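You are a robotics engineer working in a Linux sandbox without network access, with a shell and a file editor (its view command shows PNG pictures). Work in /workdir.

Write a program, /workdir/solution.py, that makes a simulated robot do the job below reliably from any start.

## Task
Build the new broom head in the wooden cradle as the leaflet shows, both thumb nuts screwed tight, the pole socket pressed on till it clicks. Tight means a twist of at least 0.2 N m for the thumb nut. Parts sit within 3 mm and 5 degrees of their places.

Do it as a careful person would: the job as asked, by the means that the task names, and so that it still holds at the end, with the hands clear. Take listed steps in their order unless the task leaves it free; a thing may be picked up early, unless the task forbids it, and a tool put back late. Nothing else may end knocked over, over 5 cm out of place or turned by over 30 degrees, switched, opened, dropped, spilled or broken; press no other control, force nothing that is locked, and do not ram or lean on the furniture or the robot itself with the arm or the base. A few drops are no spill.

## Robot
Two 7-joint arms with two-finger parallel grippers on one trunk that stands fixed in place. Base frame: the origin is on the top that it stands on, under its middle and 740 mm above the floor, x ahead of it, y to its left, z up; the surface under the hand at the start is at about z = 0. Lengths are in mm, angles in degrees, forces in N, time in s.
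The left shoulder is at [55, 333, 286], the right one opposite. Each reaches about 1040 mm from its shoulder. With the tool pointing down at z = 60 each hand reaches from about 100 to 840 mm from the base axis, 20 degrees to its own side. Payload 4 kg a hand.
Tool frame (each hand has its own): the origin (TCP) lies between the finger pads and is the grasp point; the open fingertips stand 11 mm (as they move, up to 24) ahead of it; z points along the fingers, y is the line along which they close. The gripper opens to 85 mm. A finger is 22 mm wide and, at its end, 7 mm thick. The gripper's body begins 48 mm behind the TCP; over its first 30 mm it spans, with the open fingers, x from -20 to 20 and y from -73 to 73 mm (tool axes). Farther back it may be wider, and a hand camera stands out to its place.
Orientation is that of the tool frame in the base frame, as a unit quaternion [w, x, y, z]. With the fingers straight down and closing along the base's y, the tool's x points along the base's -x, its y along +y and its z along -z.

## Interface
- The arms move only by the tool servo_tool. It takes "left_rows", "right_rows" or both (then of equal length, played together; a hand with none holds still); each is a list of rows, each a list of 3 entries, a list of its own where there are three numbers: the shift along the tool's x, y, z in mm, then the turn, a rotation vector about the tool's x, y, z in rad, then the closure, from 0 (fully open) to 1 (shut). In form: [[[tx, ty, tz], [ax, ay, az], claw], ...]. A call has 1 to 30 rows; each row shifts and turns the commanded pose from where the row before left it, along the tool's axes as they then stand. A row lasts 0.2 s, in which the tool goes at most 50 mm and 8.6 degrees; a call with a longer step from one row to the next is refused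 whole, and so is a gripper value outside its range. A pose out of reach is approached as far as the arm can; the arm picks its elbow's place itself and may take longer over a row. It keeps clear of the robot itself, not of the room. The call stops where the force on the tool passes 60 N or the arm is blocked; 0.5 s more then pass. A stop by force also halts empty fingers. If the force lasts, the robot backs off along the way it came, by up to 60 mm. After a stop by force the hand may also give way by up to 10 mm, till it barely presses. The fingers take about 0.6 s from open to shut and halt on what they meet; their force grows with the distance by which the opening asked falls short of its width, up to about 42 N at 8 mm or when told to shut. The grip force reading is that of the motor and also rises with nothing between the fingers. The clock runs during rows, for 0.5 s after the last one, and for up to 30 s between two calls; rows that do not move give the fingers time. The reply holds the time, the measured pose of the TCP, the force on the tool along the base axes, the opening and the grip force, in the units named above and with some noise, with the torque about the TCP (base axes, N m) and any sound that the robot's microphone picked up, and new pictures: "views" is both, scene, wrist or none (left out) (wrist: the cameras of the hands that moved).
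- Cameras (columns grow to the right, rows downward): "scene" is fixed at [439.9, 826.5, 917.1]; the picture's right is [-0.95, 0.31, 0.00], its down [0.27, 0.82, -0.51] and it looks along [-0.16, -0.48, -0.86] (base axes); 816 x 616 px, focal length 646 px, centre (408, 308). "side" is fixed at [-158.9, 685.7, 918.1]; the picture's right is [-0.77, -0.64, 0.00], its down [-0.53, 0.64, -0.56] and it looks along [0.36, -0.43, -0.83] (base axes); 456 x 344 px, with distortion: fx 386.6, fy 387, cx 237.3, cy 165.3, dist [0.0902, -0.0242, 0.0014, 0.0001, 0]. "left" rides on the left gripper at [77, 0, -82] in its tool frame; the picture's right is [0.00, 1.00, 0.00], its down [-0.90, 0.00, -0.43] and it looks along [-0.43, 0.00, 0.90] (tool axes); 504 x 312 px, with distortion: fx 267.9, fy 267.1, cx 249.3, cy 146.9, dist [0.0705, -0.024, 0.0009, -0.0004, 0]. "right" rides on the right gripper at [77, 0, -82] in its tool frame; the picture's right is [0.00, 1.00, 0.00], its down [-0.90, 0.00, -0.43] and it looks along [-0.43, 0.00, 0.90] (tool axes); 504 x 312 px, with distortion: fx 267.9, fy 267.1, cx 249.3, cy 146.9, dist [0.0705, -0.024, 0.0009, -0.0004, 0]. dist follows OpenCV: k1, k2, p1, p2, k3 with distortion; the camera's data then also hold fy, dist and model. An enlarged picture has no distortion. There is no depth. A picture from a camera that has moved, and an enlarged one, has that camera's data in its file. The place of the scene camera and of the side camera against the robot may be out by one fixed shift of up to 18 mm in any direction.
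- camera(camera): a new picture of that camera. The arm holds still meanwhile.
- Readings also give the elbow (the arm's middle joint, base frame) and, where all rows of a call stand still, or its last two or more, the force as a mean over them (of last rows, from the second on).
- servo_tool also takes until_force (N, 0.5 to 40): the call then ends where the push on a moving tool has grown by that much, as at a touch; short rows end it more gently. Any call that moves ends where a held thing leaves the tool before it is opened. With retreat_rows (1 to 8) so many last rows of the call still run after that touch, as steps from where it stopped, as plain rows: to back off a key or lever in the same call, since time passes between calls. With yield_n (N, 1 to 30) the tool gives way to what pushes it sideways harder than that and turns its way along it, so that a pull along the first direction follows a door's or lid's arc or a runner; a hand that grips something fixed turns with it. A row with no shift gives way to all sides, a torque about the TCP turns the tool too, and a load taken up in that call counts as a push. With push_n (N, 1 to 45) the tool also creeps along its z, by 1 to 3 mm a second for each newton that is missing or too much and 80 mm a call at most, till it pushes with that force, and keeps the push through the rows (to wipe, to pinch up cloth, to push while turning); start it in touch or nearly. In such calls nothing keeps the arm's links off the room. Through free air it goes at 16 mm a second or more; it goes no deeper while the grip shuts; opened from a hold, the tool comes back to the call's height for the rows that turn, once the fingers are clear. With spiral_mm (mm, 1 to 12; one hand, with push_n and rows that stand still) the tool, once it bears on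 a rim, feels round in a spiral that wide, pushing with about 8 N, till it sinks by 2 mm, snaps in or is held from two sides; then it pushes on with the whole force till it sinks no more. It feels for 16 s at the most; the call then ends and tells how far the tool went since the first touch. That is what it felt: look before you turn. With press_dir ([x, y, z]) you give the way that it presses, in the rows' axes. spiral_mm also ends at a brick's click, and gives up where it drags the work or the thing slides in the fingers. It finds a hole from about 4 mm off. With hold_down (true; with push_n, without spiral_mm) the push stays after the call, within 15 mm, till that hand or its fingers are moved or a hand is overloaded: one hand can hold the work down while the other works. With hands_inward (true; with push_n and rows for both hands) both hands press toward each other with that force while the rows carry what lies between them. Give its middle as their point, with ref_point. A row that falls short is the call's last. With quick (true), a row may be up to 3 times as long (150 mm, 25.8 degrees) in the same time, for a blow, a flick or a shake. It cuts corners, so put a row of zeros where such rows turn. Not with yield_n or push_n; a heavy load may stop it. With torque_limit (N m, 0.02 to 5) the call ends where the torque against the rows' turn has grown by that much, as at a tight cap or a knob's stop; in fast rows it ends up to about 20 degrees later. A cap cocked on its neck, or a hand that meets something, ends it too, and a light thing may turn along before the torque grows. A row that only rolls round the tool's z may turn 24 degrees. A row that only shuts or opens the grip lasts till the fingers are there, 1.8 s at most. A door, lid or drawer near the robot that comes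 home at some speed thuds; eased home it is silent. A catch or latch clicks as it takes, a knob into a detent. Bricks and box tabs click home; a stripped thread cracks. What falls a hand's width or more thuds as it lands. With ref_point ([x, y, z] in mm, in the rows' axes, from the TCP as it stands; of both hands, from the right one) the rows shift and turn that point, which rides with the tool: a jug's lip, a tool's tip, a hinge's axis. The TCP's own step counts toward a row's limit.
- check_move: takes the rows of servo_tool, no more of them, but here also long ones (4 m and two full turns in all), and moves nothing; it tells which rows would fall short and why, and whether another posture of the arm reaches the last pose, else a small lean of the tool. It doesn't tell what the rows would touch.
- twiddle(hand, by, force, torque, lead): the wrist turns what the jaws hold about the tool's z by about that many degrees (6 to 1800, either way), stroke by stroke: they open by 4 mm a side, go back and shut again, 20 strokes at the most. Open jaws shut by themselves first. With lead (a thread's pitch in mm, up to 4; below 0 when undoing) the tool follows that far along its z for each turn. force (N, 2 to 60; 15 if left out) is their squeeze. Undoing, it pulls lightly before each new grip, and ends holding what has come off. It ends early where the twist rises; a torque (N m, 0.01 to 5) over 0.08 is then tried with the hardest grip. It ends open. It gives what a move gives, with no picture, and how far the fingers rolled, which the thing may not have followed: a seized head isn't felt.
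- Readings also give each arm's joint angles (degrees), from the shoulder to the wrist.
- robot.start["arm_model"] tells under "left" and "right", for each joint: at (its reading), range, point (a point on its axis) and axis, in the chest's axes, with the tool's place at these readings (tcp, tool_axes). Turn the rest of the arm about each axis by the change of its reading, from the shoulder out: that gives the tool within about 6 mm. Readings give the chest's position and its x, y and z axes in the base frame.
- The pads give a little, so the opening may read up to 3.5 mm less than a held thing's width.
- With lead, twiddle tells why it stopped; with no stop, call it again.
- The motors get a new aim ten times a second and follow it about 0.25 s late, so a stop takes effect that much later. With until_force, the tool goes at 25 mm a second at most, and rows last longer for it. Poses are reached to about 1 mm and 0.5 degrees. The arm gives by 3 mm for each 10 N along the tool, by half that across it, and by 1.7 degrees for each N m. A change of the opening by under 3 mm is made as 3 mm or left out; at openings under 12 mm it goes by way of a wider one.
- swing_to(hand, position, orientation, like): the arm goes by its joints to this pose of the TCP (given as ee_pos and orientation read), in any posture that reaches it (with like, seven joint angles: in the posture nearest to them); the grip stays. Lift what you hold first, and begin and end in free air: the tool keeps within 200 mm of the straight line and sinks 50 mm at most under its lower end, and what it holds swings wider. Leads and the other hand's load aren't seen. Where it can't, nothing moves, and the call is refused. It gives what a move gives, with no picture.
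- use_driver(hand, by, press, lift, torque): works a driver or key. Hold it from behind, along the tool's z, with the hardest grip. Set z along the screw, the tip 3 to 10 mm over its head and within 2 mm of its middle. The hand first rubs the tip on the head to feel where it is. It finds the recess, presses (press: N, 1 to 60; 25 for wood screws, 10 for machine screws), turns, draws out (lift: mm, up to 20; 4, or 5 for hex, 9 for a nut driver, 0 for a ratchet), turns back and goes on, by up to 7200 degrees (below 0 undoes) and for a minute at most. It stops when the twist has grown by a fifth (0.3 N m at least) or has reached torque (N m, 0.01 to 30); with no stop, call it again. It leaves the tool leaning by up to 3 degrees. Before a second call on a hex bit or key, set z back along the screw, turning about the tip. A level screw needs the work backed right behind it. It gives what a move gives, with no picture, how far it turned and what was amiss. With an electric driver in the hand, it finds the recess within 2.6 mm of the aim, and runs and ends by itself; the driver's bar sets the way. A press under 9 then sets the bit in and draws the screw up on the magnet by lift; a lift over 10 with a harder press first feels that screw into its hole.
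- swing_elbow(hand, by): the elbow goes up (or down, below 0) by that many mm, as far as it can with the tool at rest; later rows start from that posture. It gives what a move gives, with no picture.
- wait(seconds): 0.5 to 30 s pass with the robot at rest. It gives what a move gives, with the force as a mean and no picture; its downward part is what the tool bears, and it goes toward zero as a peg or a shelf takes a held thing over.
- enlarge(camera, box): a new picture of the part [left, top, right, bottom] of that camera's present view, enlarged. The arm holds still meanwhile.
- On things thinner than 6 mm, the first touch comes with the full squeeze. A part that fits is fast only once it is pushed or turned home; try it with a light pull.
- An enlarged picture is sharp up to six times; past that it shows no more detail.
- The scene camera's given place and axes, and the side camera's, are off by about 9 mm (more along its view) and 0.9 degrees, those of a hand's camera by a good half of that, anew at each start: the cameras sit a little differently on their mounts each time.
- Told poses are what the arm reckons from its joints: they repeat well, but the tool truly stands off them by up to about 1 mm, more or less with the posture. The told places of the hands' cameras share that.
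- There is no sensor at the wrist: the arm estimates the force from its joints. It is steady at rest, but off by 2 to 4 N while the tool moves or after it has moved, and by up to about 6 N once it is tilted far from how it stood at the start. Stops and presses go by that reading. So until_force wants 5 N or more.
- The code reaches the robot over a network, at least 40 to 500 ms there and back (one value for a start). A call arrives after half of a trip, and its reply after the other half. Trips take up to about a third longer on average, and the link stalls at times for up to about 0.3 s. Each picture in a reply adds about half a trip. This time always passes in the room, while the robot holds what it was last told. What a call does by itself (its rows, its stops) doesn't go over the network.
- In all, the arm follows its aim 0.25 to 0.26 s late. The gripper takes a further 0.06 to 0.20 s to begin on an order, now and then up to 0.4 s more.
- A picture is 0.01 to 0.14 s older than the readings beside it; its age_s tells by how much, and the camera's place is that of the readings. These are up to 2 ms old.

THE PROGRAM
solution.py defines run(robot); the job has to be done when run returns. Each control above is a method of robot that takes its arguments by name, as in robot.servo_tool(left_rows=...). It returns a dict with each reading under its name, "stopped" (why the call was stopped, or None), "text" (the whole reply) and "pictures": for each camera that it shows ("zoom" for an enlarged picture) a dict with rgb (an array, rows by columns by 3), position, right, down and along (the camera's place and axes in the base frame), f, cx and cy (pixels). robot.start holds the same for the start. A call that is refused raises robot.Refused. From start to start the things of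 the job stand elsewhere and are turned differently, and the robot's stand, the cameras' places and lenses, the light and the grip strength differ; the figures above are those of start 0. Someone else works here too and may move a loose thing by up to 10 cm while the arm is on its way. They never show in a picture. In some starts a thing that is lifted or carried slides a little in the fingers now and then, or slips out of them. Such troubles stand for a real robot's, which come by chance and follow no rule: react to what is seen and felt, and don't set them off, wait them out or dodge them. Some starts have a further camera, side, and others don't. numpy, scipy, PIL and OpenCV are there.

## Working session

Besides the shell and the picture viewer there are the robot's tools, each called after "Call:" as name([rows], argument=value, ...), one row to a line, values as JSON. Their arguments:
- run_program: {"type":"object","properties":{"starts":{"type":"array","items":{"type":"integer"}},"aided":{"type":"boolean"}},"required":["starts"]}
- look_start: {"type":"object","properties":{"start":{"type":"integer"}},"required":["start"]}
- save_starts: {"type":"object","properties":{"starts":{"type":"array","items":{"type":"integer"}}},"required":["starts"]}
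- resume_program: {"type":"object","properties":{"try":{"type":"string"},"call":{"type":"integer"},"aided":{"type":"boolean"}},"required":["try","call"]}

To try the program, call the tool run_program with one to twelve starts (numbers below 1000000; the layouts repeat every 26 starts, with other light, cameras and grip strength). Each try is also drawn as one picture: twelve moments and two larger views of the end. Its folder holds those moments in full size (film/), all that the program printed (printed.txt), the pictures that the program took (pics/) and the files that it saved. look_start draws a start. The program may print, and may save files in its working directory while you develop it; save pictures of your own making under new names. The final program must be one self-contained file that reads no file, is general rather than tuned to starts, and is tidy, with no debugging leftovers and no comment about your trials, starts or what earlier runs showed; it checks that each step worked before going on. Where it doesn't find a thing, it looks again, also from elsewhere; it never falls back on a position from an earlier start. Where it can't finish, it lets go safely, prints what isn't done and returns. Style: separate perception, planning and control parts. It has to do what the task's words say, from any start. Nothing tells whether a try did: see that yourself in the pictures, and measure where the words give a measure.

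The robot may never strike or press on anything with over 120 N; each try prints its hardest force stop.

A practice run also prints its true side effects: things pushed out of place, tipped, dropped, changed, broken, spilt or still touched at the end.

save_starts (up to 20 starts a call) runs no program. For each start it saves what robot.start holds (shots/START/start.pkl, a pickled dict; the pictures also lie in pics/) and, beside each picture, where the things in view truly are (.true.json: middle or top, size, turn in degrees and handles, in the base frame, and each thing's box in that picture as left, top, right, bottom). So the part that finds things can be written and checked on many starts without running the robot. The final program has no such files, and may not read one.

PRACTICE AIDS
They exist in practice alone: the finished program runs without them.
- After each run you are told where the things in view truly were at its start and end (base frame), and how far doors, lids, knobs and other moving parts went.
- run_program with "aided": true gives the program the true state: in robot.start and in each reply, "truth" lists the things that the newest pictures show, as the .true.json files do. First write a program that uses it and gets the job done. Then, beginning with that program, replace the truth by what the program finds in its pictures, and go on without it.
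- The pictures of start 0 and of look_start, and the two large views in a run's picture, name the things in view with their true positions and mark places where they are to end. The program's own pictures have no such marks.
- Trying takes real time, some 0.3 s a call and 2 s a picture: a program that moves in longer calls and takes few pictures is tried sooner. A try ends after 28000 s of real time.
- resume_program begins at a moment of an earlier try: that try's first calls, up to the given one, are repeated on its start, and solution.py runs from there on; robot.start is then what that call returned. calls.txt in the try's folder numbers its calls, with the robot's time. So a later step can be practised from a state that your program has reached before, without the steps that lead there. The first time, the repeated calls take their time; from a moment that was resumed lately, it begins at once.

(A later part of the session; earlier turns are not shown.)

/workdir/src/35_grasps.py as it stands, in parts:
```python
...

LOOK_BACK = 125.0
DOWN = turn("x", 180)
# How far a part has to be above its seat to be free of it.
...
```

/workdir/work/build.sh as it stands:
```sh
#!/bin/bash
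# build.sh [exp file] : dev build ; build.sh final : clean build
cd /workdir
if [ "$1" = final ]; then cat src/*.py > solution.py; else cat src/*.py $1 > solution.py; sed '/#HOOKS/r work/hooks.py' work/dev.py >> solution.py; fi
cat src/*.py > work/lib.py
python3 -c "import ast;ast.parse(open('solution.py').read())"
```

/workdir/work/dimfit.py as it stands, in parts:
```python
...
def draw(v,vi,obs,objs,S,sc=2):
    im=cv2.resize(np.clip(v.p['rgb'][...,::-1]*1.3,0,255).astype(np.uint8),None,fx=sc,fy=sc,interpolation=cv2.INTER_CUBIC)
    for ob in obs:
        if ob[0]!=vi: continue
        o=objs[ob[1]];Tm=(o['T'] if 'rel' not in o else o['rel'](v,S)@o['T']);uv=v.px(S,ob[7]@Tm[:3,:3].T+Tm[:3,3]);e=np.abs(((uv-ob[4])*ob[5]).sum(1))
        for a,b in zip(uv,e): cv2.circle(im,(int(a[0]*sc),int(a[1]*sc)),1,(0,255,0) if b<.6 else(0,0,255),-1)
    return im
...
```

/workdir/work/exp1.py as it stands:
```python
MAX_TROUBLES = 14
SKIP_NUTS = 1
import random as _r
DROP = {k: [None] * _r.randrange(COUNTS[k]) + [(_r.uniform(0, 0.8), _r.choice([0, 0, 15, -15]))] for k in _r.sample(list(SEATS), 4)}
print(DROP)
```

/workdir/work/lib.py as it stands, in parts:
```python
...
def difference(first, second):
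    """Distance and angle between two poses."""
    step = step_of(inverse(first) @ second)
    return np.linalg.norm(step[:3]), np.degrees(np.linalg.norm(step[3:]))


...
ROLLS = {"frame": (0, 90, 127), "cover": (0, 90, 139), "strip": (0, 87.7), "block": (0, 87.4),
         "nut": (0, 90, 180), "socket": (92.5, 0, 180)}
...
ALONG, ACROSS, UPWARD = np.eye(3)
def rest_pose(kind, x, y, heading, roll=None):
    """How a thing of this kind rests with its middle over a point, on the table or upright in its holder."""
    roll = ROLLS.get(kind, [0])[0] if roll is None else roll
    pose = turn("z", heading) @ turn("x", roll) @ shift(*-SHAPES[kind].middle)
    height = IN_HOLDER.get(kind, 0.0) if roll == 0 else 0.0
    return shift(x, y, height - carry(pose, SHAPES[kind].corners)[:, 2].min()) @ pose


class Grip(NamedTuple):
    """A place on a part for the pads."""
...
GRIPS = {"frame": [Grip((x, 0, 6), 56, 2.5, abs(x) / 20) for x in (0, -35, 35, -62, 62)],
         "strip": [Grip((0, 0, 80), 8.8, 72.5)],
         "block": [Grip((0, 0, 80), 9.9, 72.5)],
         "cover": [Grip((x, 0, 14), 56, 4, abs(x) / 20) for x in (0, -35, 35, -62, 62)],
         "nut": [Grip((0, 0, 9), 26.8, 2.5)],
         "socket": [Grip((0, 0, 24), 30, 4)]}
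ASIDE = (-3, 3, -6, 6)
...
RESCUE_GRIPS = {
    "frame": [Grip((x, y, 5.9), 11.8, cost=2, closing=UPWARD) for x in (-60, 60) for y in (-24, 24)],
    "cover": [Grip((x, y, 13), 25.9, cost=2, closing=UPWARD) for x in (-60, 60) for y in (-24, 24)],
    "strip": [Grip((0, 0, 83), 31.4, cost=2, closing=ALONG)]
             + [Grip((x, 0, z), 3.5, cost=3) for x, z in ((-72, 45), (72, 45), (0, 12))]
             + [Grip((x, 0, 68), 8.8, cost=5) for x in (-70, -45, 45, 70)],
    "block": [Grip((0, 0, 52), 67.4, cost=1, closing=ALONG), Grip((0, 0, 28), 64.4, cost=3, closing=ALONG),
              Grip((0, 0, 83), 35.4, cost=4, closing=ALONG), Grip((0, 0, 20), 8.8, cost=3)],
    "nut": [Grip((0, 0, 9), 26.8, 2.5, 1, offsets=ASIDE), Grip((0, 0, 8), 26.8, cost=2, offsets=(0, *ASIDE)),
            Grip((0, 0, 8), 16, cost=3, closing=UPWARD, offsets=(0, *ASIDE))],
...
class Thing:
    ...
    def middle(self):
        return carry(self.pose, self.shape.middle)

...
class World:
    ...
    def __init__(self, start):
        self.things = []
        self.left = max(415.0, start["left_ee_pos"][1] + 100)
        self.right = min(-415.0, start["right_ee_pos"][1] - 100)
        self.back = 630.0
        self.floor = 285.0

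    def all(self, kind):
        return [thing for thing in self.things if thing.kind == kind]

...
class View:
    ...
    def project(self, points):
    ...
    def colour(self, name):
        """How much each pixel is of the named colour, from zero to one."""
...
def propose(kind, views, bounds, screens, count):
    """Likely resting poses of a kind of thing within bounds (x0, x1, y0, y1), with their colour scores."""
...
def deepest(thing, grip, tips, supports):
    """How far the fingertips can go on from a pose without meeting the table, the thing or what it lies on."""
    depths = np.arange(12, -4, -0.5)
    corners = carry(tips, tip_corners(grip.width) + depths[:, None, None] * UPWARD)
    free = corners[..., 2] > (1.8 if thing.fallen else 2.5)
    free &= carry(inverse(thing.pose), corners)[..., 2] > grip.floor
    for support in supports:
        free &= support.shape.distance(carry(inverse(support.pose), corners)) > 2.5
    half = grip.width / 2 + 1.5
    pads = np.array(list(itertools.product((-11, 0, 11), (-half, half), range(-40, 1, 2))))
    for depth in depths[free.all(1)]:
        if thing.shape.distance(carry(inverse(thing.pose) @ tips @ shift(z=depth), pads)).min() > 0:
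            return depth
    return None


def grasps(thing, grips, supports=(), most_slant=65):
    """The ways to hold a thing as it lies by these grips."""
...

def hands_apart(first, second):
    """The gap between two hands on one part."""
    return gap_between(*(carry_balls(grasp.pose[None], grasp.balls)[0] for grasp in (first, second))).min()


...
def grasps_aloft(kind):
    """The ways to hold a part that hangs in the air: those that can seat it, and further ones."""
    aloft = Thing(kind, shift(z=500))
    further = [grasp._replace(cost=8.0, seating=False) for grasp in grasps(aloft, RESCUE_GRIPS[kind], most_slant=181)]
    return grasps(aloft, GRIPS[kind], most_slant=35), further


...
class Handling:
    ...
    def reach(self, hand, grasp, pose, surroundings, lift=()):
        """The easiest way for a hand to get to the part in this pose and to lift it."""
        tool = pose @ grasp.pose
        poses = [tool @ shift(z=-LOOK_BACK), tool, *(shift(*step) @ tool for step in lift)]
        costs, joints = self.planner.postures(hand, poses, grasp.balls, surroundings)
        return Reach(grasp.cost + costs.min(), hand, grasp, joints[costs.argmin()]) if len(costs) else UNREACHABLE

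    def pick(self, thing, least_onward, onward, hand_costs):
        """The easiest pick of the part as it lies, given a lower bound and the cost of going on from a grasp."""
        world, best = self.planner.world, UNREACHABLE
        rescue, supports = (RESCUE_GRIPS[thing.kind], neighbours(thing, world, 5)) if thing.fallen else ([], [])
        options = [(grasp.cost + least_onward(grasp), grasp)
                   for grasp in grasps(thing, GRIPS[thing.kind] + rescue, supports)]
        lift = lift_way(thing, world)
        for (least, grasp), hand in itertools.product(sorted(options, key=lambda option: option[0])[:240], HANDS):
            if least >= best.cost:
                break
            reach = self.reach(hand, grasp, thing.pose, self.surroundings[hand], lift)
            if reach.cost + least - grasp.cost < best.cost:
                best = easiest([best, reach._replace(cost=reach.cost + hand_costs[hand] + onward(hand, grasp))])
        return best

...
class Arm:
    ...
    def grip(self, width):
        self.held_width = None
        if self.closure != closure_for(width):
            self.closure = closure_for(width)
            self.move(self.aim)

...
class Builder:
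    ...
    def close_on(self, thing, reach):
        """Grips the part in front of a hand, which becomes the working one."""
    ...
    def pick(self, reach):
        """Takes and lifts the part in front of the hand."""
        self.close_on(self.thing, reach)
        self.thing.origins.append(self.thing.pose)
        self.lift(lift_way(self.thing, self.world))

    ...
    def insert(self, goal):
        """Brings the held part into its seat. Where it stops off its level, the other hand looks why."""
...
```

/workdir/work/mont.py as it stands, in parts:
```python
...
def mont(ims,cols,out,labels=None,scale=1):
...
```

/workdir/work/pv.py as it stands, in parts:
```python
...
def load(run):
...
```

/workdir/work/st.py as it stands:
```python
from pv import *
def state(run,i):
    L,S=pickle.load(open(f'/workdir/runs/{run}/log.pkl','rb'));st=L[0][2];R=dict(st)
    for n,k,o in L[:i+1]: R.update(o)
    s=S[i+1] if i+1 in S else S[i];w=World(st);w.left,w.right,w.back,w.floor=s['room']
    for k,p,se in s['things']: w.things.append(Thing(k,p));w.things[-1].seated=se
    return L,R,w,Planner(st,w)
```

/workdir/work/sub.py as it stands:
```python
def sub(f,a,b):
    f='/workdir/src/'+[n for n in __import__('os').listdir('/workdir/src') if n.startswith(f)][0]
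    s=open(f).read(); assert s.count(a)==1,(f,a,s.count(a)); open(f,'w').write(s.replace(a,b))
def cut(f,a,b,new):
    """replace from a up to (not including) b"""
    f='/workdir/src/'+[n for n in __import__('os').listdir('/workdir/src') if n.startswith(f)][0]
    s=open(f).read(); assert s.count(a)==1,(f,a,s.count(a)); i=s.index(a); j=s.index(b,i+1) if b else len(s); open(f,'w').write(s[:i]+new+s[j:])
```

Call:
run_program(starts=[7801,7831,7861,7891,7919,7948], aided=true)

```text
start 7801: the program ran to its end; ended at 1251 s after 646 calls; force stops 0; side effects: none; picture: runs/042_start7801/film.png
truly, at the start (base frame, mm): slotted frame middle [438.0, -201.0, 25.0], turned -78.0 degrees; bristle block middle [180.0, 268.0, 50.0], turned -100.0 degrees; bristle block middle [235.0, 259.0, 50.0], turned -100.0 degrees; bristle block middle [163.0, 169.0, 50.0], turned -100.0 degrees; bristle block middle [218.0, 160.0, 50.0], turned -100.0 degrees; squeegee strip middle [487.0, 134.0, 50.0], turned -91.0 degrees; head cover middle [246.0, -511.0, 23.0], turned -85.0 degrees; thumb nut middle [424.0, -487.0, 8.0], turned 66.0 degrees; thumb nut middle [184.0, -136.0, 8.0], turned -57.0 degrees; pole socket middle [500.0, -379.0, 15.0], turned 31.0 degrees; leaflet middle [624.0, -90.0, 133.0], turned -90.0 degrees; strip holder middle [486.0, 134.0, 15.0], turned -91.0 degrees
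truly, at the end (base frame, mm): slotted frame middle [299.0, -91.0, 99.0], turned -90.0 degrees; bristle block middle [315.0, -46.0, 64.0], turned -90.0 degrees; bristle block middle [283.0, -138.0, 64.0], turned -90.0 degrees; bristle block middle [283.0, -46.0, 64.0], turned 89.0 degrees; bristle block middle [316.0, -138.0, 64.0], turned -90.0 degrees; squeegee strip middle [299.0, -92.0, 64.0], turned -90.0 degrees; head cover middle [299.0, -92.0, 109.0], turned 90.0 degrees; thumb nut middle [299.0, 11.0, 126.0], turned 157.0 degrees; thumb nut middle [299.0, -193.0, 126.0], turned -26.0 degrees; pole socket middle [299.0, -93.0, 145.0], turned 21.0 degrees
{'cover': [(0.02570802222251203, 15)], 'nut': [(0.26268296367302585, 0)], 'frame': [(0.5555917089372469, 0)], 'block': [(0.2045870995036883, 0)]}
While fitting the frame: the part slipped out of the fingers.
While fitting the block: the part slipped out of the fingers.
While fitting the cover: the part slipped out of the fingers.
While fitting the nut: the nut is not where it was.
While fitting the nut: the part slipped out of the fingers.
The broom head is built.

start 7831: the program ran to its end; ended at 1321 s after 587 calls; force stops 0; side effects: none; picture: runs/042_start7831/film.png
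truly, at the start (base frame, mm): slotted frame middle [422.0, -2.0, 25.0], turned -73.0 degrees; bristle block middle [201.0, 273.0, 50.0], turned -101.0 degrees; bristle block middle [256.0, 262.0, 50.0], turned -101.0 degrees; bristle block middle [183.0, 174.0, 50.0], turned -101.0 degrees; bristle block middle [238.0, 164.0, 50.0], turned -101.0 degrees; squeegee strip middle [443.0, 258.0, 50.0], turned -86.0 degrees; head cover middle [224.0, -371.0, 23.0], turned 133.0 degrees; thumb nut middle [399.0, -258.0, 8.0], turned -50.0 degrees; thumb nut middle [404.0, -205.0, 8.0], turned 65.0 degrees; pole socket middle [487.0, -494.0, 15.0], turned -176.0 degrees; leaflet middle [604.0, -90.0, 133.0], turned -92.0 degrees; strip holder middle [442.0, 258.0, 15.0], turned -86.0 degrees; bristle holder middle [219.0, 218.0, 18.0], turned -101.0 degrees; refill carton middle [660.0, -530.0, 60.0], turned -96.0 degrees
truly, at the end (base frame, mm): slotted frame middle [301.0, -91.0, 99.0], turned -90.0 degrees; bristle block middle [285.0, -46.0, 64.0], turned -90.0 degrees; bristle block middle [317.0, -45.0, 64.0], turned -90.0 degrees; bristle block middle [285.0, -138.0, 64.0], turned -90.0 degrees; bristle block middle [317.0, -137.0, 64.0], turned -90.0 degrees; squeegee strip middle [301.0, -91.0, 64.0], turned -90.0 degrees; head cover middle [302.0, -91.0, 109.0], turned 90.0 degrees; thumb nut middle [301.0, 11.0, 126.0], turned 105.0 degrees; thumb nut middle [301.0, -193.0, 126.0], turned 66.0 degrees; pole socket middle [302.0, -91.0, 145.0], turned -55.0 degrees
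{'cover': [(0.5185352543356903, -15)], 'frame': [(0.7297912336496943, 0)], 'nut': [(0.24068992015660165, 0)], 'strip': [(0.6121252113104474, -15)]}
While fitting the frame: the part slipped out of the fingers.
While fitting the strip: the part slipped out of the fingers.
While fitting the strip: the part slipped out of the fingers.
While fitting the block: the part slipped out of the fingers.
While fitting the cover: the part slipped out of the fingers.
While fitting the nut: the part slipped out of the fingers.
The broom head is built.

start 7861: the program ran to its end; ended at 1013 s after 430 calls; force stops 0; side effects: none; picture: runs/042_start7861/film.png
truly, at the start (base frame, mm): slotted frame middle [423.0, 103.0, 25.0], turned 84.0 degrees; bristle block middle [156.0, 536.0, 50.0], turned -95.0 degrees; bristle block middle [212.0, 531.0, 50.0], turned -95.0 degrees; bristle block middle [148.0, 436.0, 50.0], turned -95.0 degrees; bristle block middle [203.0, 432.0, 50.0], turned -95.0 degrees; squeegee strip middle [395.0, 519.0, 50.0], turned -126.0 degrees; head cover middle [124.0, 24.0, 23.0], turned -73.0 degrees; thumb nut middle [181.0, 248.0, 8.0], turned 64.0 degrees; thumb nut middle [377.0, -87.0, 8.0], turned -65.0 degrees; pole socket middle [234.0, 118.0, 15.0], turned 75.0 degrees; bristle holder middle [180.0, 484.0, 18.0], turned -95.0 degrees; leaflet middle [624.0, 210.0, 133.0], turned -90.0 degrees; strip holder middle [395.0, 520.0, 15.0], turned -126.0 degrees
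truly, at the end (base frame, mm): slotted frame middle [301.0, 209.0, 99.0], turned 90.0 degrees; bristle block middle [156.0, 536.0, 50.0], turned -95.0 degrees; bristle block middle [212.0, 531.0, 50.0], turned -95.0 degrees; bristle block middle [148.0, 436.0, 50.0], turned -95.0 degrees; bristle block middle [203.0, 432.0, 50.0], turned -95.0 degrees; squeegee strip middle [398.0, 341.0, 11.0], turned 144.0 degrees; head cover middle [124.0, 24.0, 23.0], turned -73.0 degrees; thumb nut middle [181.0, 248.0, 8.0], turned 64.0 degrees; thumb nut middle [377.0, -87.0, 8.0], turned -65.0 degrees; pole socket middle [234.0, 118.0, 15.0], turned 75.0 degrees
{'block': [(0.7609571594604123, 0)], 'strip': [(0.47324504097276654, 15)], 'nut': [None, (0.7456487443238791, 0)], 'cover': [(0.7458247353040169, 15)]}
While fitting the strip: the part slipped out of the fingers.
While fitting the strip: the fingers met something on their way to the strip.
While fitting the strip: the fingers met something on their way to the strip.
While fitting the strip: the fingers met something on their way to the strip.
While fitting the strip: the fingers met something on their way to the strip.
While fitting the strip: the fingers met something on their way to the strip.
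While fitting the strip: the fingers met something on their way to the strip.
While fitting the strip: the fingers met something on their way to the strip.
While fitting the strip: the fingers met something on their way to the strip.
While fitting the strip: the fingers met something on their way to the strip.
Stopped because the fingers met something on their way to the strip. Not done: strip, block, block, block, block, cover, nut, nut, socket.

start 7891: the program ran to its end; ended at 1445 s after 705 calls; force stops 0; side effects: none; picture: runs/042_start7891/film.png
truly, at the start (base frame, mm): slotted frame middle [438.0, -44.0, 25.0], turned -82.0 degrees; bristle block middle [121.0, 177.0, 50.0], turned -52.0 degrees; bristle block middle [164.0, 212.0, 50.0], turned -52.0 degrees; bristle block middle [183.0, 98.0, 50.0], turned -52.0 degrees; bristle block middle [227.0, 133.0, 50.0], turned -52.0 degrees; squeegee strip middle [379.0, 215.0, 50.0], turned -101.0 degrees; head cover middle [216.0, -466.0, 23.0], turned -170.0 degrees; thumb nut middle [210.0, -278.0, 8.0], turned 25.0 degrees; thumb nut middle [401.0, -349.0, 8.0], turned -93.0 degrees; pole socket middle [289.0, -377.0, 15.0], turned 163.0 degrees; leaflet middle [612.0, -41.0, 133.0], turned -86.0 degrees; refill carton middle [660.0, -530.0, 60.0], turned -96.0 degrees; strip holder middle [378.0, 215.0, 15.0], turned -101.0 degrees
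truly, at the end (base frame, mm): slotted frame middle [301.0, -91.0, 99.0], turned -90.0 degrees; bristle block middle [285.0, -45.0, 64.0], turned 90.0 degrees; bristle block middle [318.0, -45.0, 64.0], turned -90.0 degrees; bristle block middle [318.0, -136.0, 64.0], turned -90.0 degrees; bristle block middle [285.0, -136.0, 64.0], turned -90.0 degrees; squeegee strip middle [302.0, -90.0, 64.0], turned 90.0 degrees; head cover middle [302.0, -90.0, 109.0], turned 90.0 degrees; thumb nut middle [301.0, 11.0, 126.0], turned -80.0 degrees; thumb nut middle [301.0, -193.0, 126.0], turned -64.0 degrees; pole socket middle [302.0, -91.0, 145.0], turned 39.0 degrees
{'nut': [None, (0.7437684798554772, 0)], 'frame': [(0.38009261253120424, 0)], 'block': [None, None, None, (0.5848000951803503, 0)], 'cover': [(0.7943048475979859, -15)]}
While fitting the frame: the part slipped out of the fingers.
While fitting the block: the part slipped out of the fingers.
While fitting the cover: the part slipped out of the fingers.
While fitting the cover: the fingers met something on their way to the cover.
While fitting the nut: the part slipped out of the fingers.
The broom head is built.

start 7919: the program ran to its end; ended at 1293 s after 630 calls; force stops 0; side effects: none; picture: runs/042_start7919/film.png
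truly, at the start (base frame, mm): slotted frame middle [421.0, -97.0, 25.0], turned -101.0 degrees; bristle block middle [164.0, 259.0, 50.0], turned -75.0 degrees; bristle block middle [218.0, 274.0, 50.0], turned -75.0 degrees; bristle block middle [190.0, 163.0, 50.0], turned -75.0 degrees; bristle block middle [244.0, 177.0, 50.0], turned -75.0 degrees; squeegee strip middle [348.0, 222.0, 50.0], turned -101.0 degrees; head cover middle [192.0, -349.0, 23.0], turned -75.0 degrees; thumb nut middle [183.0, -164.0, 8.0], turned 165.0 degrees; thumb nut middle [475.0, -322.0, 8.0], turned -167.0 degrees; pole socket middle [381.0, -404.0, 15.0], turned -50.0 degrees; leaflet middle [602.0, -76.0, 133.0], turned -88.0 degrees; strip holder middle [347.0, 223.0, 15.0], turned -101.0 degrees
truly, at the end (base frame, mm): slotted frame middle [300.0, -89.0, 99.0], turned -90.0 degrees; bristle block middle [316.0, -135.0, 64.0], turned 90.0 degrees; bristle block middle [283.0, -134.0, 64.0], turned -90.0 degrees; bristle block middle [316.0, -43.0, 64.0], turned -90.0 degrees; bristle block middle [283.0, -42.0, 64.0], turned -90.0 degrees; squeegee strip middle [300.0, -88.0, 64.0], turned -90.0 degrees; head cover middle [299.0, -88.0, 109.0], turned -90.0 degrees; thumb nut middle [300.0, -191.0, 126.0], turned -117.0 degrees; thumb nut middle [300.0, 13.0, 126.0], turned -76.0 degrees; pole socket middle [299.0, -88.0, 145.0], turned -43.0 degrees
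{'socket': [(0.18830783120405928, 15)], 'nut': [(0.6701149585192123, -15)], 'block': [None, None, None, (0.2184086705333761, 15)], 'frame': [(0.40959967550183446, 15)]}
While fitting the frame: the part slipped out of the fingers.
While fitting the block: the part slipped out of the fingers.
While fitting the nut: the part slipped out of the fingers.
While fitting the nut: no way was found for the right arm.
While fitting the socket: the part slipped out of the fingers.
The broom head is built.

start 7948: the program ran to its end; ended at 1633 s after 777 calls; force stops 0; side effects: none; picture: runs/042_start7948/film.png
truly, at the start (base frame, mm): slotted frame middle [428.0, -29.0, 25.0], turned -102.0 degrees; bristle block middle [286.0, 284.0, 50.0], turned -100.0 degrees; bristle block middle [341.0, 275.0, 50.0], turned -100.0 degrees; bristle block middle [269.0, 186.0, 50.0], turned -100.0 degrees; bristle block middle [324.0, 176.0, 50.0], turned -100.0 degrees; squeegee strip middle [493.0, 232.0, 50.0], turned -63.0 degrees; head cover middle [359.0, -417.0, 23.0], turned 13.0 degrees; thumb nut middle [166.0, -8.0, 8.0], turned -16.0 degrees; thumb nut middle [158.0, -390.0, 8.0], turned 32.0 degrees; pole socket middle [420.0, -296.0, 15.0], turned 151.0 degrees; leaflet middle [624.0, -154.0, 133.0], turned -89.0 degrees; refill carton middle [660.0, -530.0, 60.0], turned -96.0 degrees; strip holder middle [492.0, 231.0, 15.0], turned -63.0 degrees; bristle holder middle [305.0, 230.0, 18.0], turned -100.0 degrees
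truly, at the end (base frame, mm): slotted frame middle [299.0, -91.0, 99.0], turned -90.0 degrees; bristle block middle [315.0, -137.0, 64.0], turned -90.0 degrees; bristle block middle [283.0, -137.0, 64.0], turned 90.0 degrees; bristle block middle [315.0, -45.0, 64.0], turned -90.0 degrees; bristle block middle [283.0, -45.0, 64.0], turned -90.0 degrees; squeegee strip middle [299.0, -91.0, 64.0], turned -90.0 degrees; head cover middle [299.0, -92.0, 109.0], turned 90.0 degrees; thumb nut middle [299.0, 11.0, 126.0], turned -46.0 degrees; thumb nut middle [299.0, -193.0, 126.0], turned 74.0 degrees; pole socket middle [299.0, -92.0, 145.0], turned 13.0 degrees
{'frame': [(0.6489598298689305, 0)], 'nut': [None, (0.258115288288027, 0)], 'strip': [(0.2789683263486614, 15)], 'block': [None, None, (0.007490758587630353, 0)]}
While fitting the frame: the part slipped out of the fingers.
While fitting the strip: the part slipped out of the fingers.
While fitting the strip: the fingers did not close on the strip.
While fitting the strip: the part slipped out of the fingers.
While fitting the block: the part slipped out of the fingers.
While fitting the nut: the part slipped out of the fingers.
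The broom head is built.
```

```bash
cd /workdir/work; python3 na.py 042_start7861 | cut -c1-1100; grep -h 'Error close_on' ../runs/042_start{7891,7948}/notes.txt | sed 's/ \+/ /g'; cat > q9.py <<'E'
from st import *
import re
run='042_start7861'
L,views,_=load(run)
n=[int(re.match(r'\[(\d+)',l)[1]) for l in open(f'/workdir/runs/{run}/notes.txt') if 'Error close_on' in l][1]
V=[v for v in views if v.i<=n and v.zoom][-4:]
ims=[]
T=[t for t in [v for v in views if v.i<=n][-1].things if t.kind=='strip'][0]
for v in V: ims.append(draw(v,[T]))
for i in range(n-2,n+1):
    o=L[i][2];print(i,o['left_ee_pos'],o['left_gripper_width'],o['left_ft_force'],o['left_moment'],(o['stopped'] or '')[:150])
mont(ims,2,'m.png',['']*len(ims),1)
E
python3 q9.py
```

```text
== 042_start7861
   79:DROP | 101:ms 0.73 [379 343 11] e[-0 -0 -0] tilt 78/78 | strip True | [101] plan drag left 6.9 w0 3s | 130:ms 0.76 [388 336 11] e[-0 -0 -0] tilt 77/77 | strip True | [130] plan drag left 7.4 w0 5s | 159:ms 0.83 [398 340 11] e[-0 0 -0] tilt 77/76 | strip True | [159] plan other hand left 13.8 w31.4 4s | [169] Error close_on off [  0.7  -0.9 -14.7  -0.2  -0.    0.1] w 47.2 31.4 tipz 19.4 grasp [ -0.   10.9  79.8  57.1 -57.1  76.2] | 169:T  the fingers met something on their way to the strip | 192:ms 0.71 [398 340 10] e[-0 0 0] tilt 77/76 | strip True | [192] plan other hand left 13.8 w31.4 9s | [201] Error close_on off [  0.2  -0.6 -15.   -0.   -0.1  -0.2] w 47.2 31.4 tipz 19.3 grasp [  0.   10.9  79.8  57.2 -57.2  76.2] | 201:T  the fingers met something on their way to the strip | 224:ms 0.73 [398 340 10] e[-0 0 0] tilt 77/76 | strip True | [224] plan other hand left 13.8 w31.4 5s | [233] Error close_on off [  0.3  -0.1 -15.4  -0.1   0.1  -0. ] w 47.5 31.4 tipz 19.7 grasp [ -0.   10.9  79.8  57.2 -57.2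  76.2] | 233:T  the fingers met something on their way to the strip | 256:ms
[413] Error close_on off [ 0.1 0.9 -13.8 0. -0.2 0.3] w 41.9 25.9 tipz 56.3 grasp [ -60. 35.6 13. -0. 127.3 -127.3]
[206] Error close_on off [ 0.2 0. 0.1 -0. 0.1 -0.1] w 0.0 31.4 tipz 1.4 grasp [ 0. 19.8 83.8 71. -71. 68.2]
199 [392.6, 333.7, 69.2] 47.2 [-0.2, 1.7, -0.5] [-0.27, 0.03, 0.34] 
200 [388.4, 327.5, 56.0] 47.2 [0.9, 0.8, -0.5] [-0.12, 0.2, 0.07] 
201 [384.3, 320.8, 43.2] 47.2 [0.3, 0.5, 1.1] [-0.16, 0.31, 0.12] stopped in row 6 (left hand): the force on the tool changed by as much as was asked; the commanded pose now lies on the row's line, as far along as th
```

View /workdir/work/m.png

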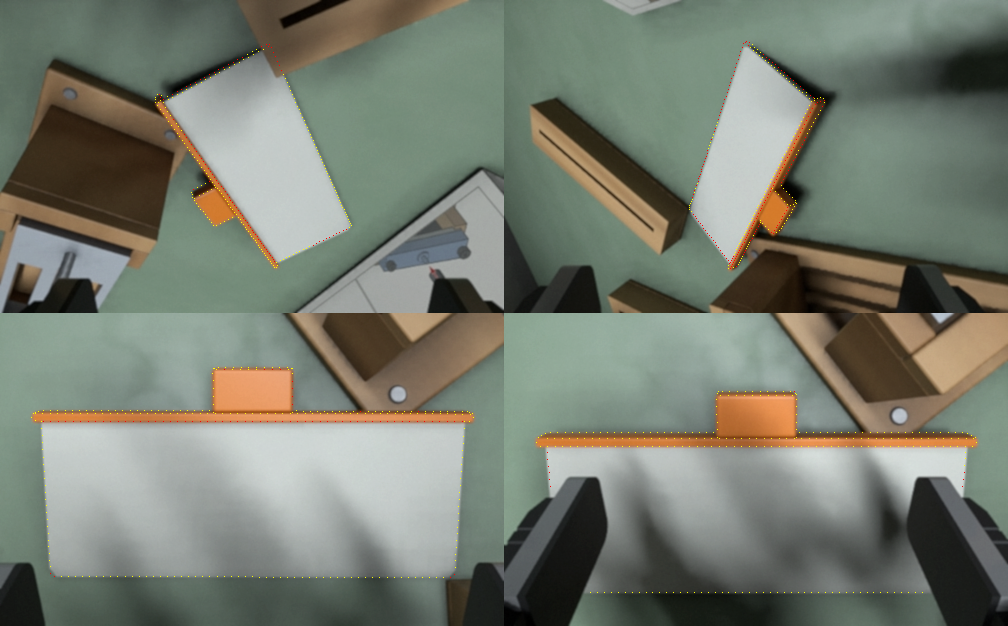

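```bash
cd /workdir/work; python3 na.py 042_start7891 042_start7948 042_start7919| sed 's/ | [a-z]* True//g; s/tilt //g' | cut -c1-1000; python3 - <<'E'
from sub import *
sub('35','''    half = grip.width / 2 + 1.5
''','''    half = grip.width / 2 + 3
''')
sub('35','''pads)).min() > 0:''','''pads)).min() > 1.5:''')
sub('10','''    "strip": [Grip((0, 0, 83), 31.4, cost=2, closing=ALONG)]
''','''    "strip": [Grip((0, 0, 83), 31.4, cost=2, closing=ALONG, offsets=(0, *ASIDE))]
''')
sub('10','''              Grip((0, 0, 83), 35.4, cost=4, closing=ALONG), Grip((0, 0, 20), 8.8, cost=3)],
''','''              Grip((0, 0, 83), 35.4, cost=4, closing=ALONG, offsets=(0, *ASIDE)), Grip((0, 0, 20), 8.8, cost=3)],
''')
sub('10','''        self.things = []
        self.left =''','''        self.things = []
        self.grips = []  # the tool poses in which a hand has gone for a part
        self.left =''')
sub('60','''        self.close_on(self.thing, reach)
        self.thing.origins''','''        self.world.grips.append(self.thing.pose @ reach.grasp.pose)
        self.close_on(self.thing, reach)
        self.thing.origins''')
sub('35','''def hands_apart(''','''def unspent(options, thing, world):
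    """Yields the grasps, dearer or left out where they have been tried in vain on the thing as it lies."""
    for grasp in options:
        tries = sum(max(difference(thing.pose @ grasp.pose, tool)) < 8 for tool in world.grips)
        failures = max(0, tries - 1) if grasp.seating else tries
        if failures < 2:
            yield grasp._replace(cost=grasp.cost + 8 * failures)


def hands_apart(''')
sub('35','''                   for grasp in grasps(thing, GRIPS[thing.kind] + rescue, supports)]''','''                   for grasp in unspent(grasps(thing, GRIPS[thing.kind] + rescue, supports), thing, world)]''')
E
cp lib.py /tmp/oldlib.py; cd ..; work/build.sh work/exp1.py; cd work; cat > q10.py <<'E'
import sys,time; sys.path.insert(0,'/tmp')
import lib,oldlib
for k in lib.SEATS:
    out=[]
    for roll in lib.ROLLS[k]:
        r=[]
        for m in (oldlib,lib):
            t=m.Thing(k,m.rest_pose(k,400,0,0,roll));t.fallen=True
            r.append([len(m.grasps(t,[g])) for g in m.GRIPS[k][:1]+m.RESCUE_GRIPS[k]])
        if r[0]!=r[1]: out.append((roll,*r))
    print(k,out,[tuple(map(len,m.grasps_aloft(k))) for m in (oldlib,lib)])
E
python3 q10.py
```

```text
== 042_start7891
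   55:DROP | 72:ms 0.92 [390 -66 25] e[-0 -0 -0] 0/0 | [72] plan seat left 0.0 w56 0s | 176:wa block l True sup 0.66 | 235:DROP | 254:ms 0.72 [97 -82 6] e[0 -1 -0] 87/85 | [254] plan other hand left 11.1 w67.4 5s | 277:wa block l True sup 0.82 | [287] hand_over right w 9.9 t 635 | 319:DROP | 343:ms 0.59 [514 -183 37 ] e[-0 -0 -1 ] 54/54 | [343] plan drag right 3.8 w0 4s | 372:ms 0.85 [504 -171 28] e[0 0 -0] 90/90 | [372] plan drag left 5.2 w0 9s | 404:ms 0.83 [466 -101 28] e[0 -0 -0] 90/90 | [404] plan other hand left 4.2 w25.9 4s | [413] Error close_on off [  0.1   0.9 -13.8   0.   -0.2   0.3] w 41.9 25.9 tipz 56.3 grasp [ -60.    35.6   13.    -0.   127.3 -127.3] | 413:T  the fingers met something on their way to the cover | 439:ms 0.83 [427 -41 28] e[0 0 -0] 90/90 | [439] plan other hand left 4.0 w25.9 3s | 459:wa cover l True sup 0.77 | [468] hand_over right w 56.0 t 1044 | 529:DROP | 553:ms 0.85 [323 -28 120] e[0 0 -0] 180/180 | [553] plan table right 16.2 w26.8 12s | 591:ms 0.86 
== 042_start7948
   54:DROP | 71:ms 0.84 [440 -49 25] e[1 -0 -0] 0/0 | [71] plan seat left 0.0 w56 0s | 109:DROP | 132:ms 0.92 [412 79 3] e[-0 -0 0] 88/88 | [132] plan drag left 5.6 w0 3s | 160:ms 0.71 [421 -4 4] e[1 -1 -0] 88/88 | [160] plan drag left 5.6 w0 3s | 193:ms 0.71 [428 -51 4] e[0 -0 -0] 88/88 | [193] plan other hand left 11.1 w31.4 7s | [206] Error close_on off [ 0.2  0.   0.1 -0.   0.1 -0.1] w 0.0 31.4 tipz 1.4 grasp [  0.   19.8  83.8  71.  -71.   68.2] | 206:T  the fingers did not close on the strip | 232:ms 0.84 [427 22 4 ] e[0 -0 -0 ] 88/88 | [232] plan drag left 5.6 w0 3s | 263:ms 0.69 [433 -24 3] e[0 -0 0] 88/88 | [263] plan other hand left 11.2 w31.4 10s | 278:T  the part slipped out of the fingers | 304:ms 0.68 [433 -25 4] e[0 -0 -0] 88/87 | [304] plan other hand left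 11.3 w31.4 6s | 319:ref | 327:wa strip l True sup 0.75 | [336] hand_over right w 4.1 t 818 | 336:ref | 344:wa strip r True sup 0.85 | [357] hand_over left w 8.7 t 864 | 446:DROP | 470:ms 0.72 [319 276 66] e[0 0 0] 33/
== 042_start7919
   16:missing ['strip'] | 30:missing ['strip'] | 69:DROP | 83:ms 0.91 [402 -145 24] e[0 -0 0] 0/0 | [83] plan seat left 0.4 w56 0s | 242:DROP | 252:ref | 265:ms 0.72 [217 164 42] e[0 0 -0] 87/86 | [265] plan other hand right 3.6 w67.4 3s | 288:wa block r True sup 0.66 | [298] hand_over left w 10.1 t 617 | 331:td34 | 359:DROP | 384:ms 0.88 [198 -195 8] e[0 0 -0] 180/180 | [384] plan table right 19.7 w26.8 8s | [412] plan table right 19.0 w26.8 10s | 428:T  no way was found for the right arm | 464:ms 0.78 [199 -195 7] e[-0 0 0] 180/180 | [464] plan table right 16.2 w26.8 8s | 501:ms 0.77 [283 -483 13] e[-0 0 0] 90/90 | [501] plan seat right 17.4 w26.8 1s | 513:ref | 538:inspect socket 0.53 | 550:DROP | 573:ms 0.82 [431 -268 15] e[0 -0 -0] 93/93 | [573] plan seat right 10.5 w30 0s | 577:inspect socket 0.55 | 620:f0.9
frame [] [(46, 0), (46, 0)]
strip [(0, [14, 18, 2, 2, 0, 15, 15, 15, 15], [14, 90, 0, 0, 0, 15, 15, 15, 15]), (87.7, [0, 8, 0, 0, 0, 0, 0, 0, 0], [0, 38, 0, 0, 0, 0, 0, 0, 0])] [(10, 188), (10, 288)]
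block [(0, [14, 0, 8, 18, 4], [14, 0, 8, 90, 4]), (87.4, [0, 8, 10, 10, 0], [0, 6, 10, 38, 0])] [(10, 126), (10, 222)]
cover [] [(50, 0), (50, 0)]
nut [(0, [84, 336, 420, 0], [84, 312, 396, 0]), (90, [14, 88, 213, 12], [8, 68, 150, 12]), (180, [60, 216, 420, 0], [8, 32, 324, 0])] [(60, 2024), (60, 1488)]
socket [] [(60, 568), (60, 568)]
```

```bash
cd /workdir/work; python3 - <<'E'
from sub import *
sub('35','''    half = grip.width / 2 + 3
    pads = np.array(list(itertools.product((-11, 0, 11), (-half, half), range(-40, 1, 2))))
''','''    half, edge = grip.width / 2 + PAD_MARGIN, 11 + PAD_MARGIN
    pads = np.array(list(itertools.product(np.linspace(-edge, edge, 5), (-half, half), range(-40, 1, 2))))
''')
sub('35','''pads)).min() > 1.5:''','''pads)).min() > 0:''')
sub('35','''LOOK_BACK = 125.0
''','''LOOK_BACK = 125.0  # how far a hand stands back from a part to look at it
PAD_MARGIN = 1.5  # how far the pads keep off a part till they close
''')
E
cd ..; work/build.sh work/exp1.py; cd work; python3 q10.py; grep take_stock ../runs/042_start7919/notes.txt | cut -c1-170;  grep -h take_stock ../runs/0{38,39,40,41,42}*/notes.txt | grep -o ' st0\.[0-9]*' | grep -v 0.00 | sort | head -12 | tr '\n' ' '
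cat > q9.py <<'E'
from st import *
L,views,_=load('042_start7919')
V=[v for v in views if v.i<=16]
T=Thing('strip',rest_pose('strip',348,222,-101));ims=[]
for v in V:
    p=v.project(T.middle[None])[0]
    if (p>30).all() and (p<v.size-30).all():
        ims+=[draw(v,[]),cv2.cvtColor((v.colour('orange')*255).astype(np.uint8),cv2.COLOR_GRAY2BGR)]
print([(round(s,2),p[:2,3]) for s,p in propose('strip',V,(0,700,-600,500),[],3)])
mont(ims[:4],2,'m.png',['']*4,0.8)
E
python3 q9.py
```

```text
frame [] [(46, 0), (46, 0)]
strip [(0, [14, 18, 2, 2, 0, 15, 15, 15, 15], [14, 90, 0, 0, 0, 15, 15, 15, 15]), (87.7, [0, 8, 0, 0, 0, 0, 0, 0, 0], [0, 40, 0, 0, 0, 0, 0, 0, 0])] [(10, 188), (10, 300)]
block [(0, [14, 0, 8, 18, 4], [14, 0, 8, 90, 4]), (87.4, [0, 8, 10, 10, 0], [0, 8, 10, 42, 0])] [(10, 126), (10, 226)]
cover [] [(50, 0), (50, 0)]
nut [] [(60, 2024), (60, 2024)]
socket [] [(60, 568), (60, 568)]
[16] take_stock missing ['strip'] le0.15 ca0.17 cr0.33 fr0.32 co0.41 bl0.15 bl0.12 bl0.12 bl0.09 bl0.00 so0.39 nu0.50 nu0.36
[30] take_stock missing ['strip'] le0.15 ca0.19 cr0.34 fr0.34 co0.32 bl0.15 bl0.12 bl0.11 bl0.10 bl0.00 so0.42 nu0.43 nu0.41
[56] take_stock missing [] cr0.34 le0.22 ca0.25 fr0.54 co0.39 st0.27 st0.00 bl0.40 bl0.37 bl0.35 bl0.27 bl0.00 so0.46 nu0.68 nu0.59
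 st0.09  st0.11  st0.12  st0.16  st0.16  st0.17  st0.17  st0.17  st0.19  st0.20  st0.20  st0.20 [(0.27, array([348., 222.])), (0.22, array([357., 264.])), (0.18, array([363., 300.]))]
```

View /workdir/work/m.png

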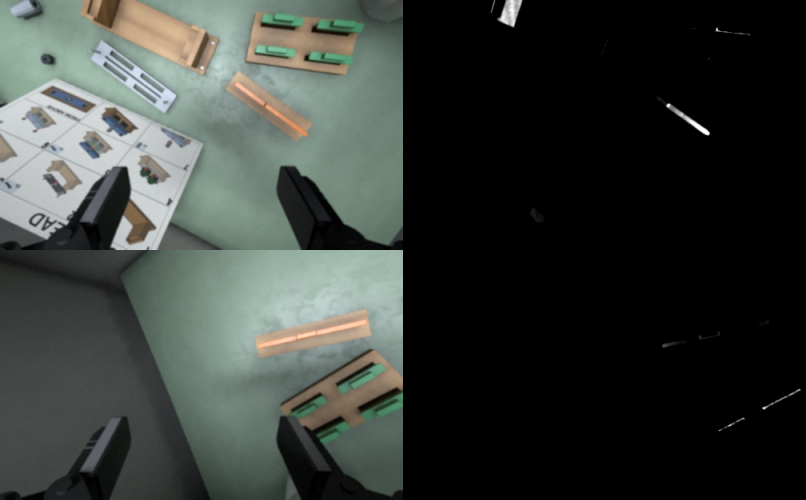

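```bash
cd /workdir; cat > work/exp2.py <<'E'
RESUME = ('042_start7861', 159)
MAX_TROUBLES = 6
STOP_AFTER = 'block'
E
work/build.sh work/exp2.py; sed -n '158,162p' runs/042_start7861/calls.txt | cut -c1-100; grep -c REFUSED runs/042_start7861/notes.txt
```

```text
158 380.7 s camera
159 381.0 s enlarge
160 403.6 s swing_to
161 408.8 s swing_to
162 409.0 s camera
0
```

Call:
resume_program(try="042_start7861", call=159, aided=true)

```text
start 7861: the program crashed; ended at 568 s after 63 calls; force stops 0; side effects: none; picture: runs/043_start7861/film.png
truly, at the start (base frame, mm): slotted frame middle [423.0, 103.0, 25.0], turned 84.0 degrees; bristle block middle [156.0, 536.0, 50.0], turned -95.0 degrees; bristle block middle [212.0, 531.0, 50.0], turned -95.0 degrees; bristle block middle [148.0, 436.0, 50.0], turned -95.0 degrees; bristle block middle [203.0, 432.0, 50.0], turned -95.0 degrees; squeegee strip middle [395.0, 519.0, 50.0], turned -126.0 degrees; head cover middle [124.0, 24.0, 23.0], turned -73.0 degrees; thumb nut middle [181.0, 248.0, 8.0], turned 64.0 degrees; thumb nut middle [377.0, -87.0, 8.0], turned -65.0 degrees; pole socket middle [234.0, 118.0, 15.0], turned 75.0 degrees; bristle holder middle [180.0, 484.0, 18.0], turned -95.0 degrees; leaflet middle [624.0, 210.0, 133.0], turned -90.0 degrees; strip holder middle [395.0, 520.0, 15.0], turned -126.0 degrees
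truly, at the end (base frame, mm): slotted frame middle [301.0, 209.0, 99.0], turned 90.0 degrees; bristle block middle [156.0, 536.0, 50.0], turned -95.0 degrees; bristle block middle [212.0, 531.0, 50.0], turned -95.0 degrees; bristle block middle [148.0, 436.0, 50.0], turned -95.0 degrees; bristle block middle [203.0, 432.0, 50.0], turned -95.0 degrees; squeegee strip middle [301.0, 209.0, 64.0], turned -90.0 degrees; head cover middle [124.0, 24.0, 23.0], turned -73.0 degrees; thumb nut middle [181.0, 248.0, 8.0], turned 64.0 degrees; thumb nut middle [377.0, -87.0, 8.0], turned -65.0 degrees; pole socket middle [234.0, 118.0, 15.0], turned 75.0 degrees; leaflet middle [624.0, 210.0, 133.0], turned -90.0 degrees; strip holder middle [396.0, 521.0, 15.0], turned -125.0 degrees; bristle holder middle [180.0, 484.0, 18.0], turned -95.0 degrees
stop
```

```bash
cd /workdir/work; python3 na.py 043 | sed 's/ | [a-z]* True//g; s/tilt //g' | cut -c1-1500
```

```text
== 043_start7861
   [159] plan other hand left 14.1 w31.4 17s | 176:wa strip l True sup 0.86 | [185] hand_over right w 4.0 t 488 | 196:wa strip r True sup 0.78 | [207] hand_over left w 8.9 t 542
```

```bash
cd /workdir; cp -r src work/src_v9; work/build.sh work/exp1.py; sed -i 's/^print(DROP)$//' solution.py; awk 'length>120' src/*.py
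```

```text
(no output)
```

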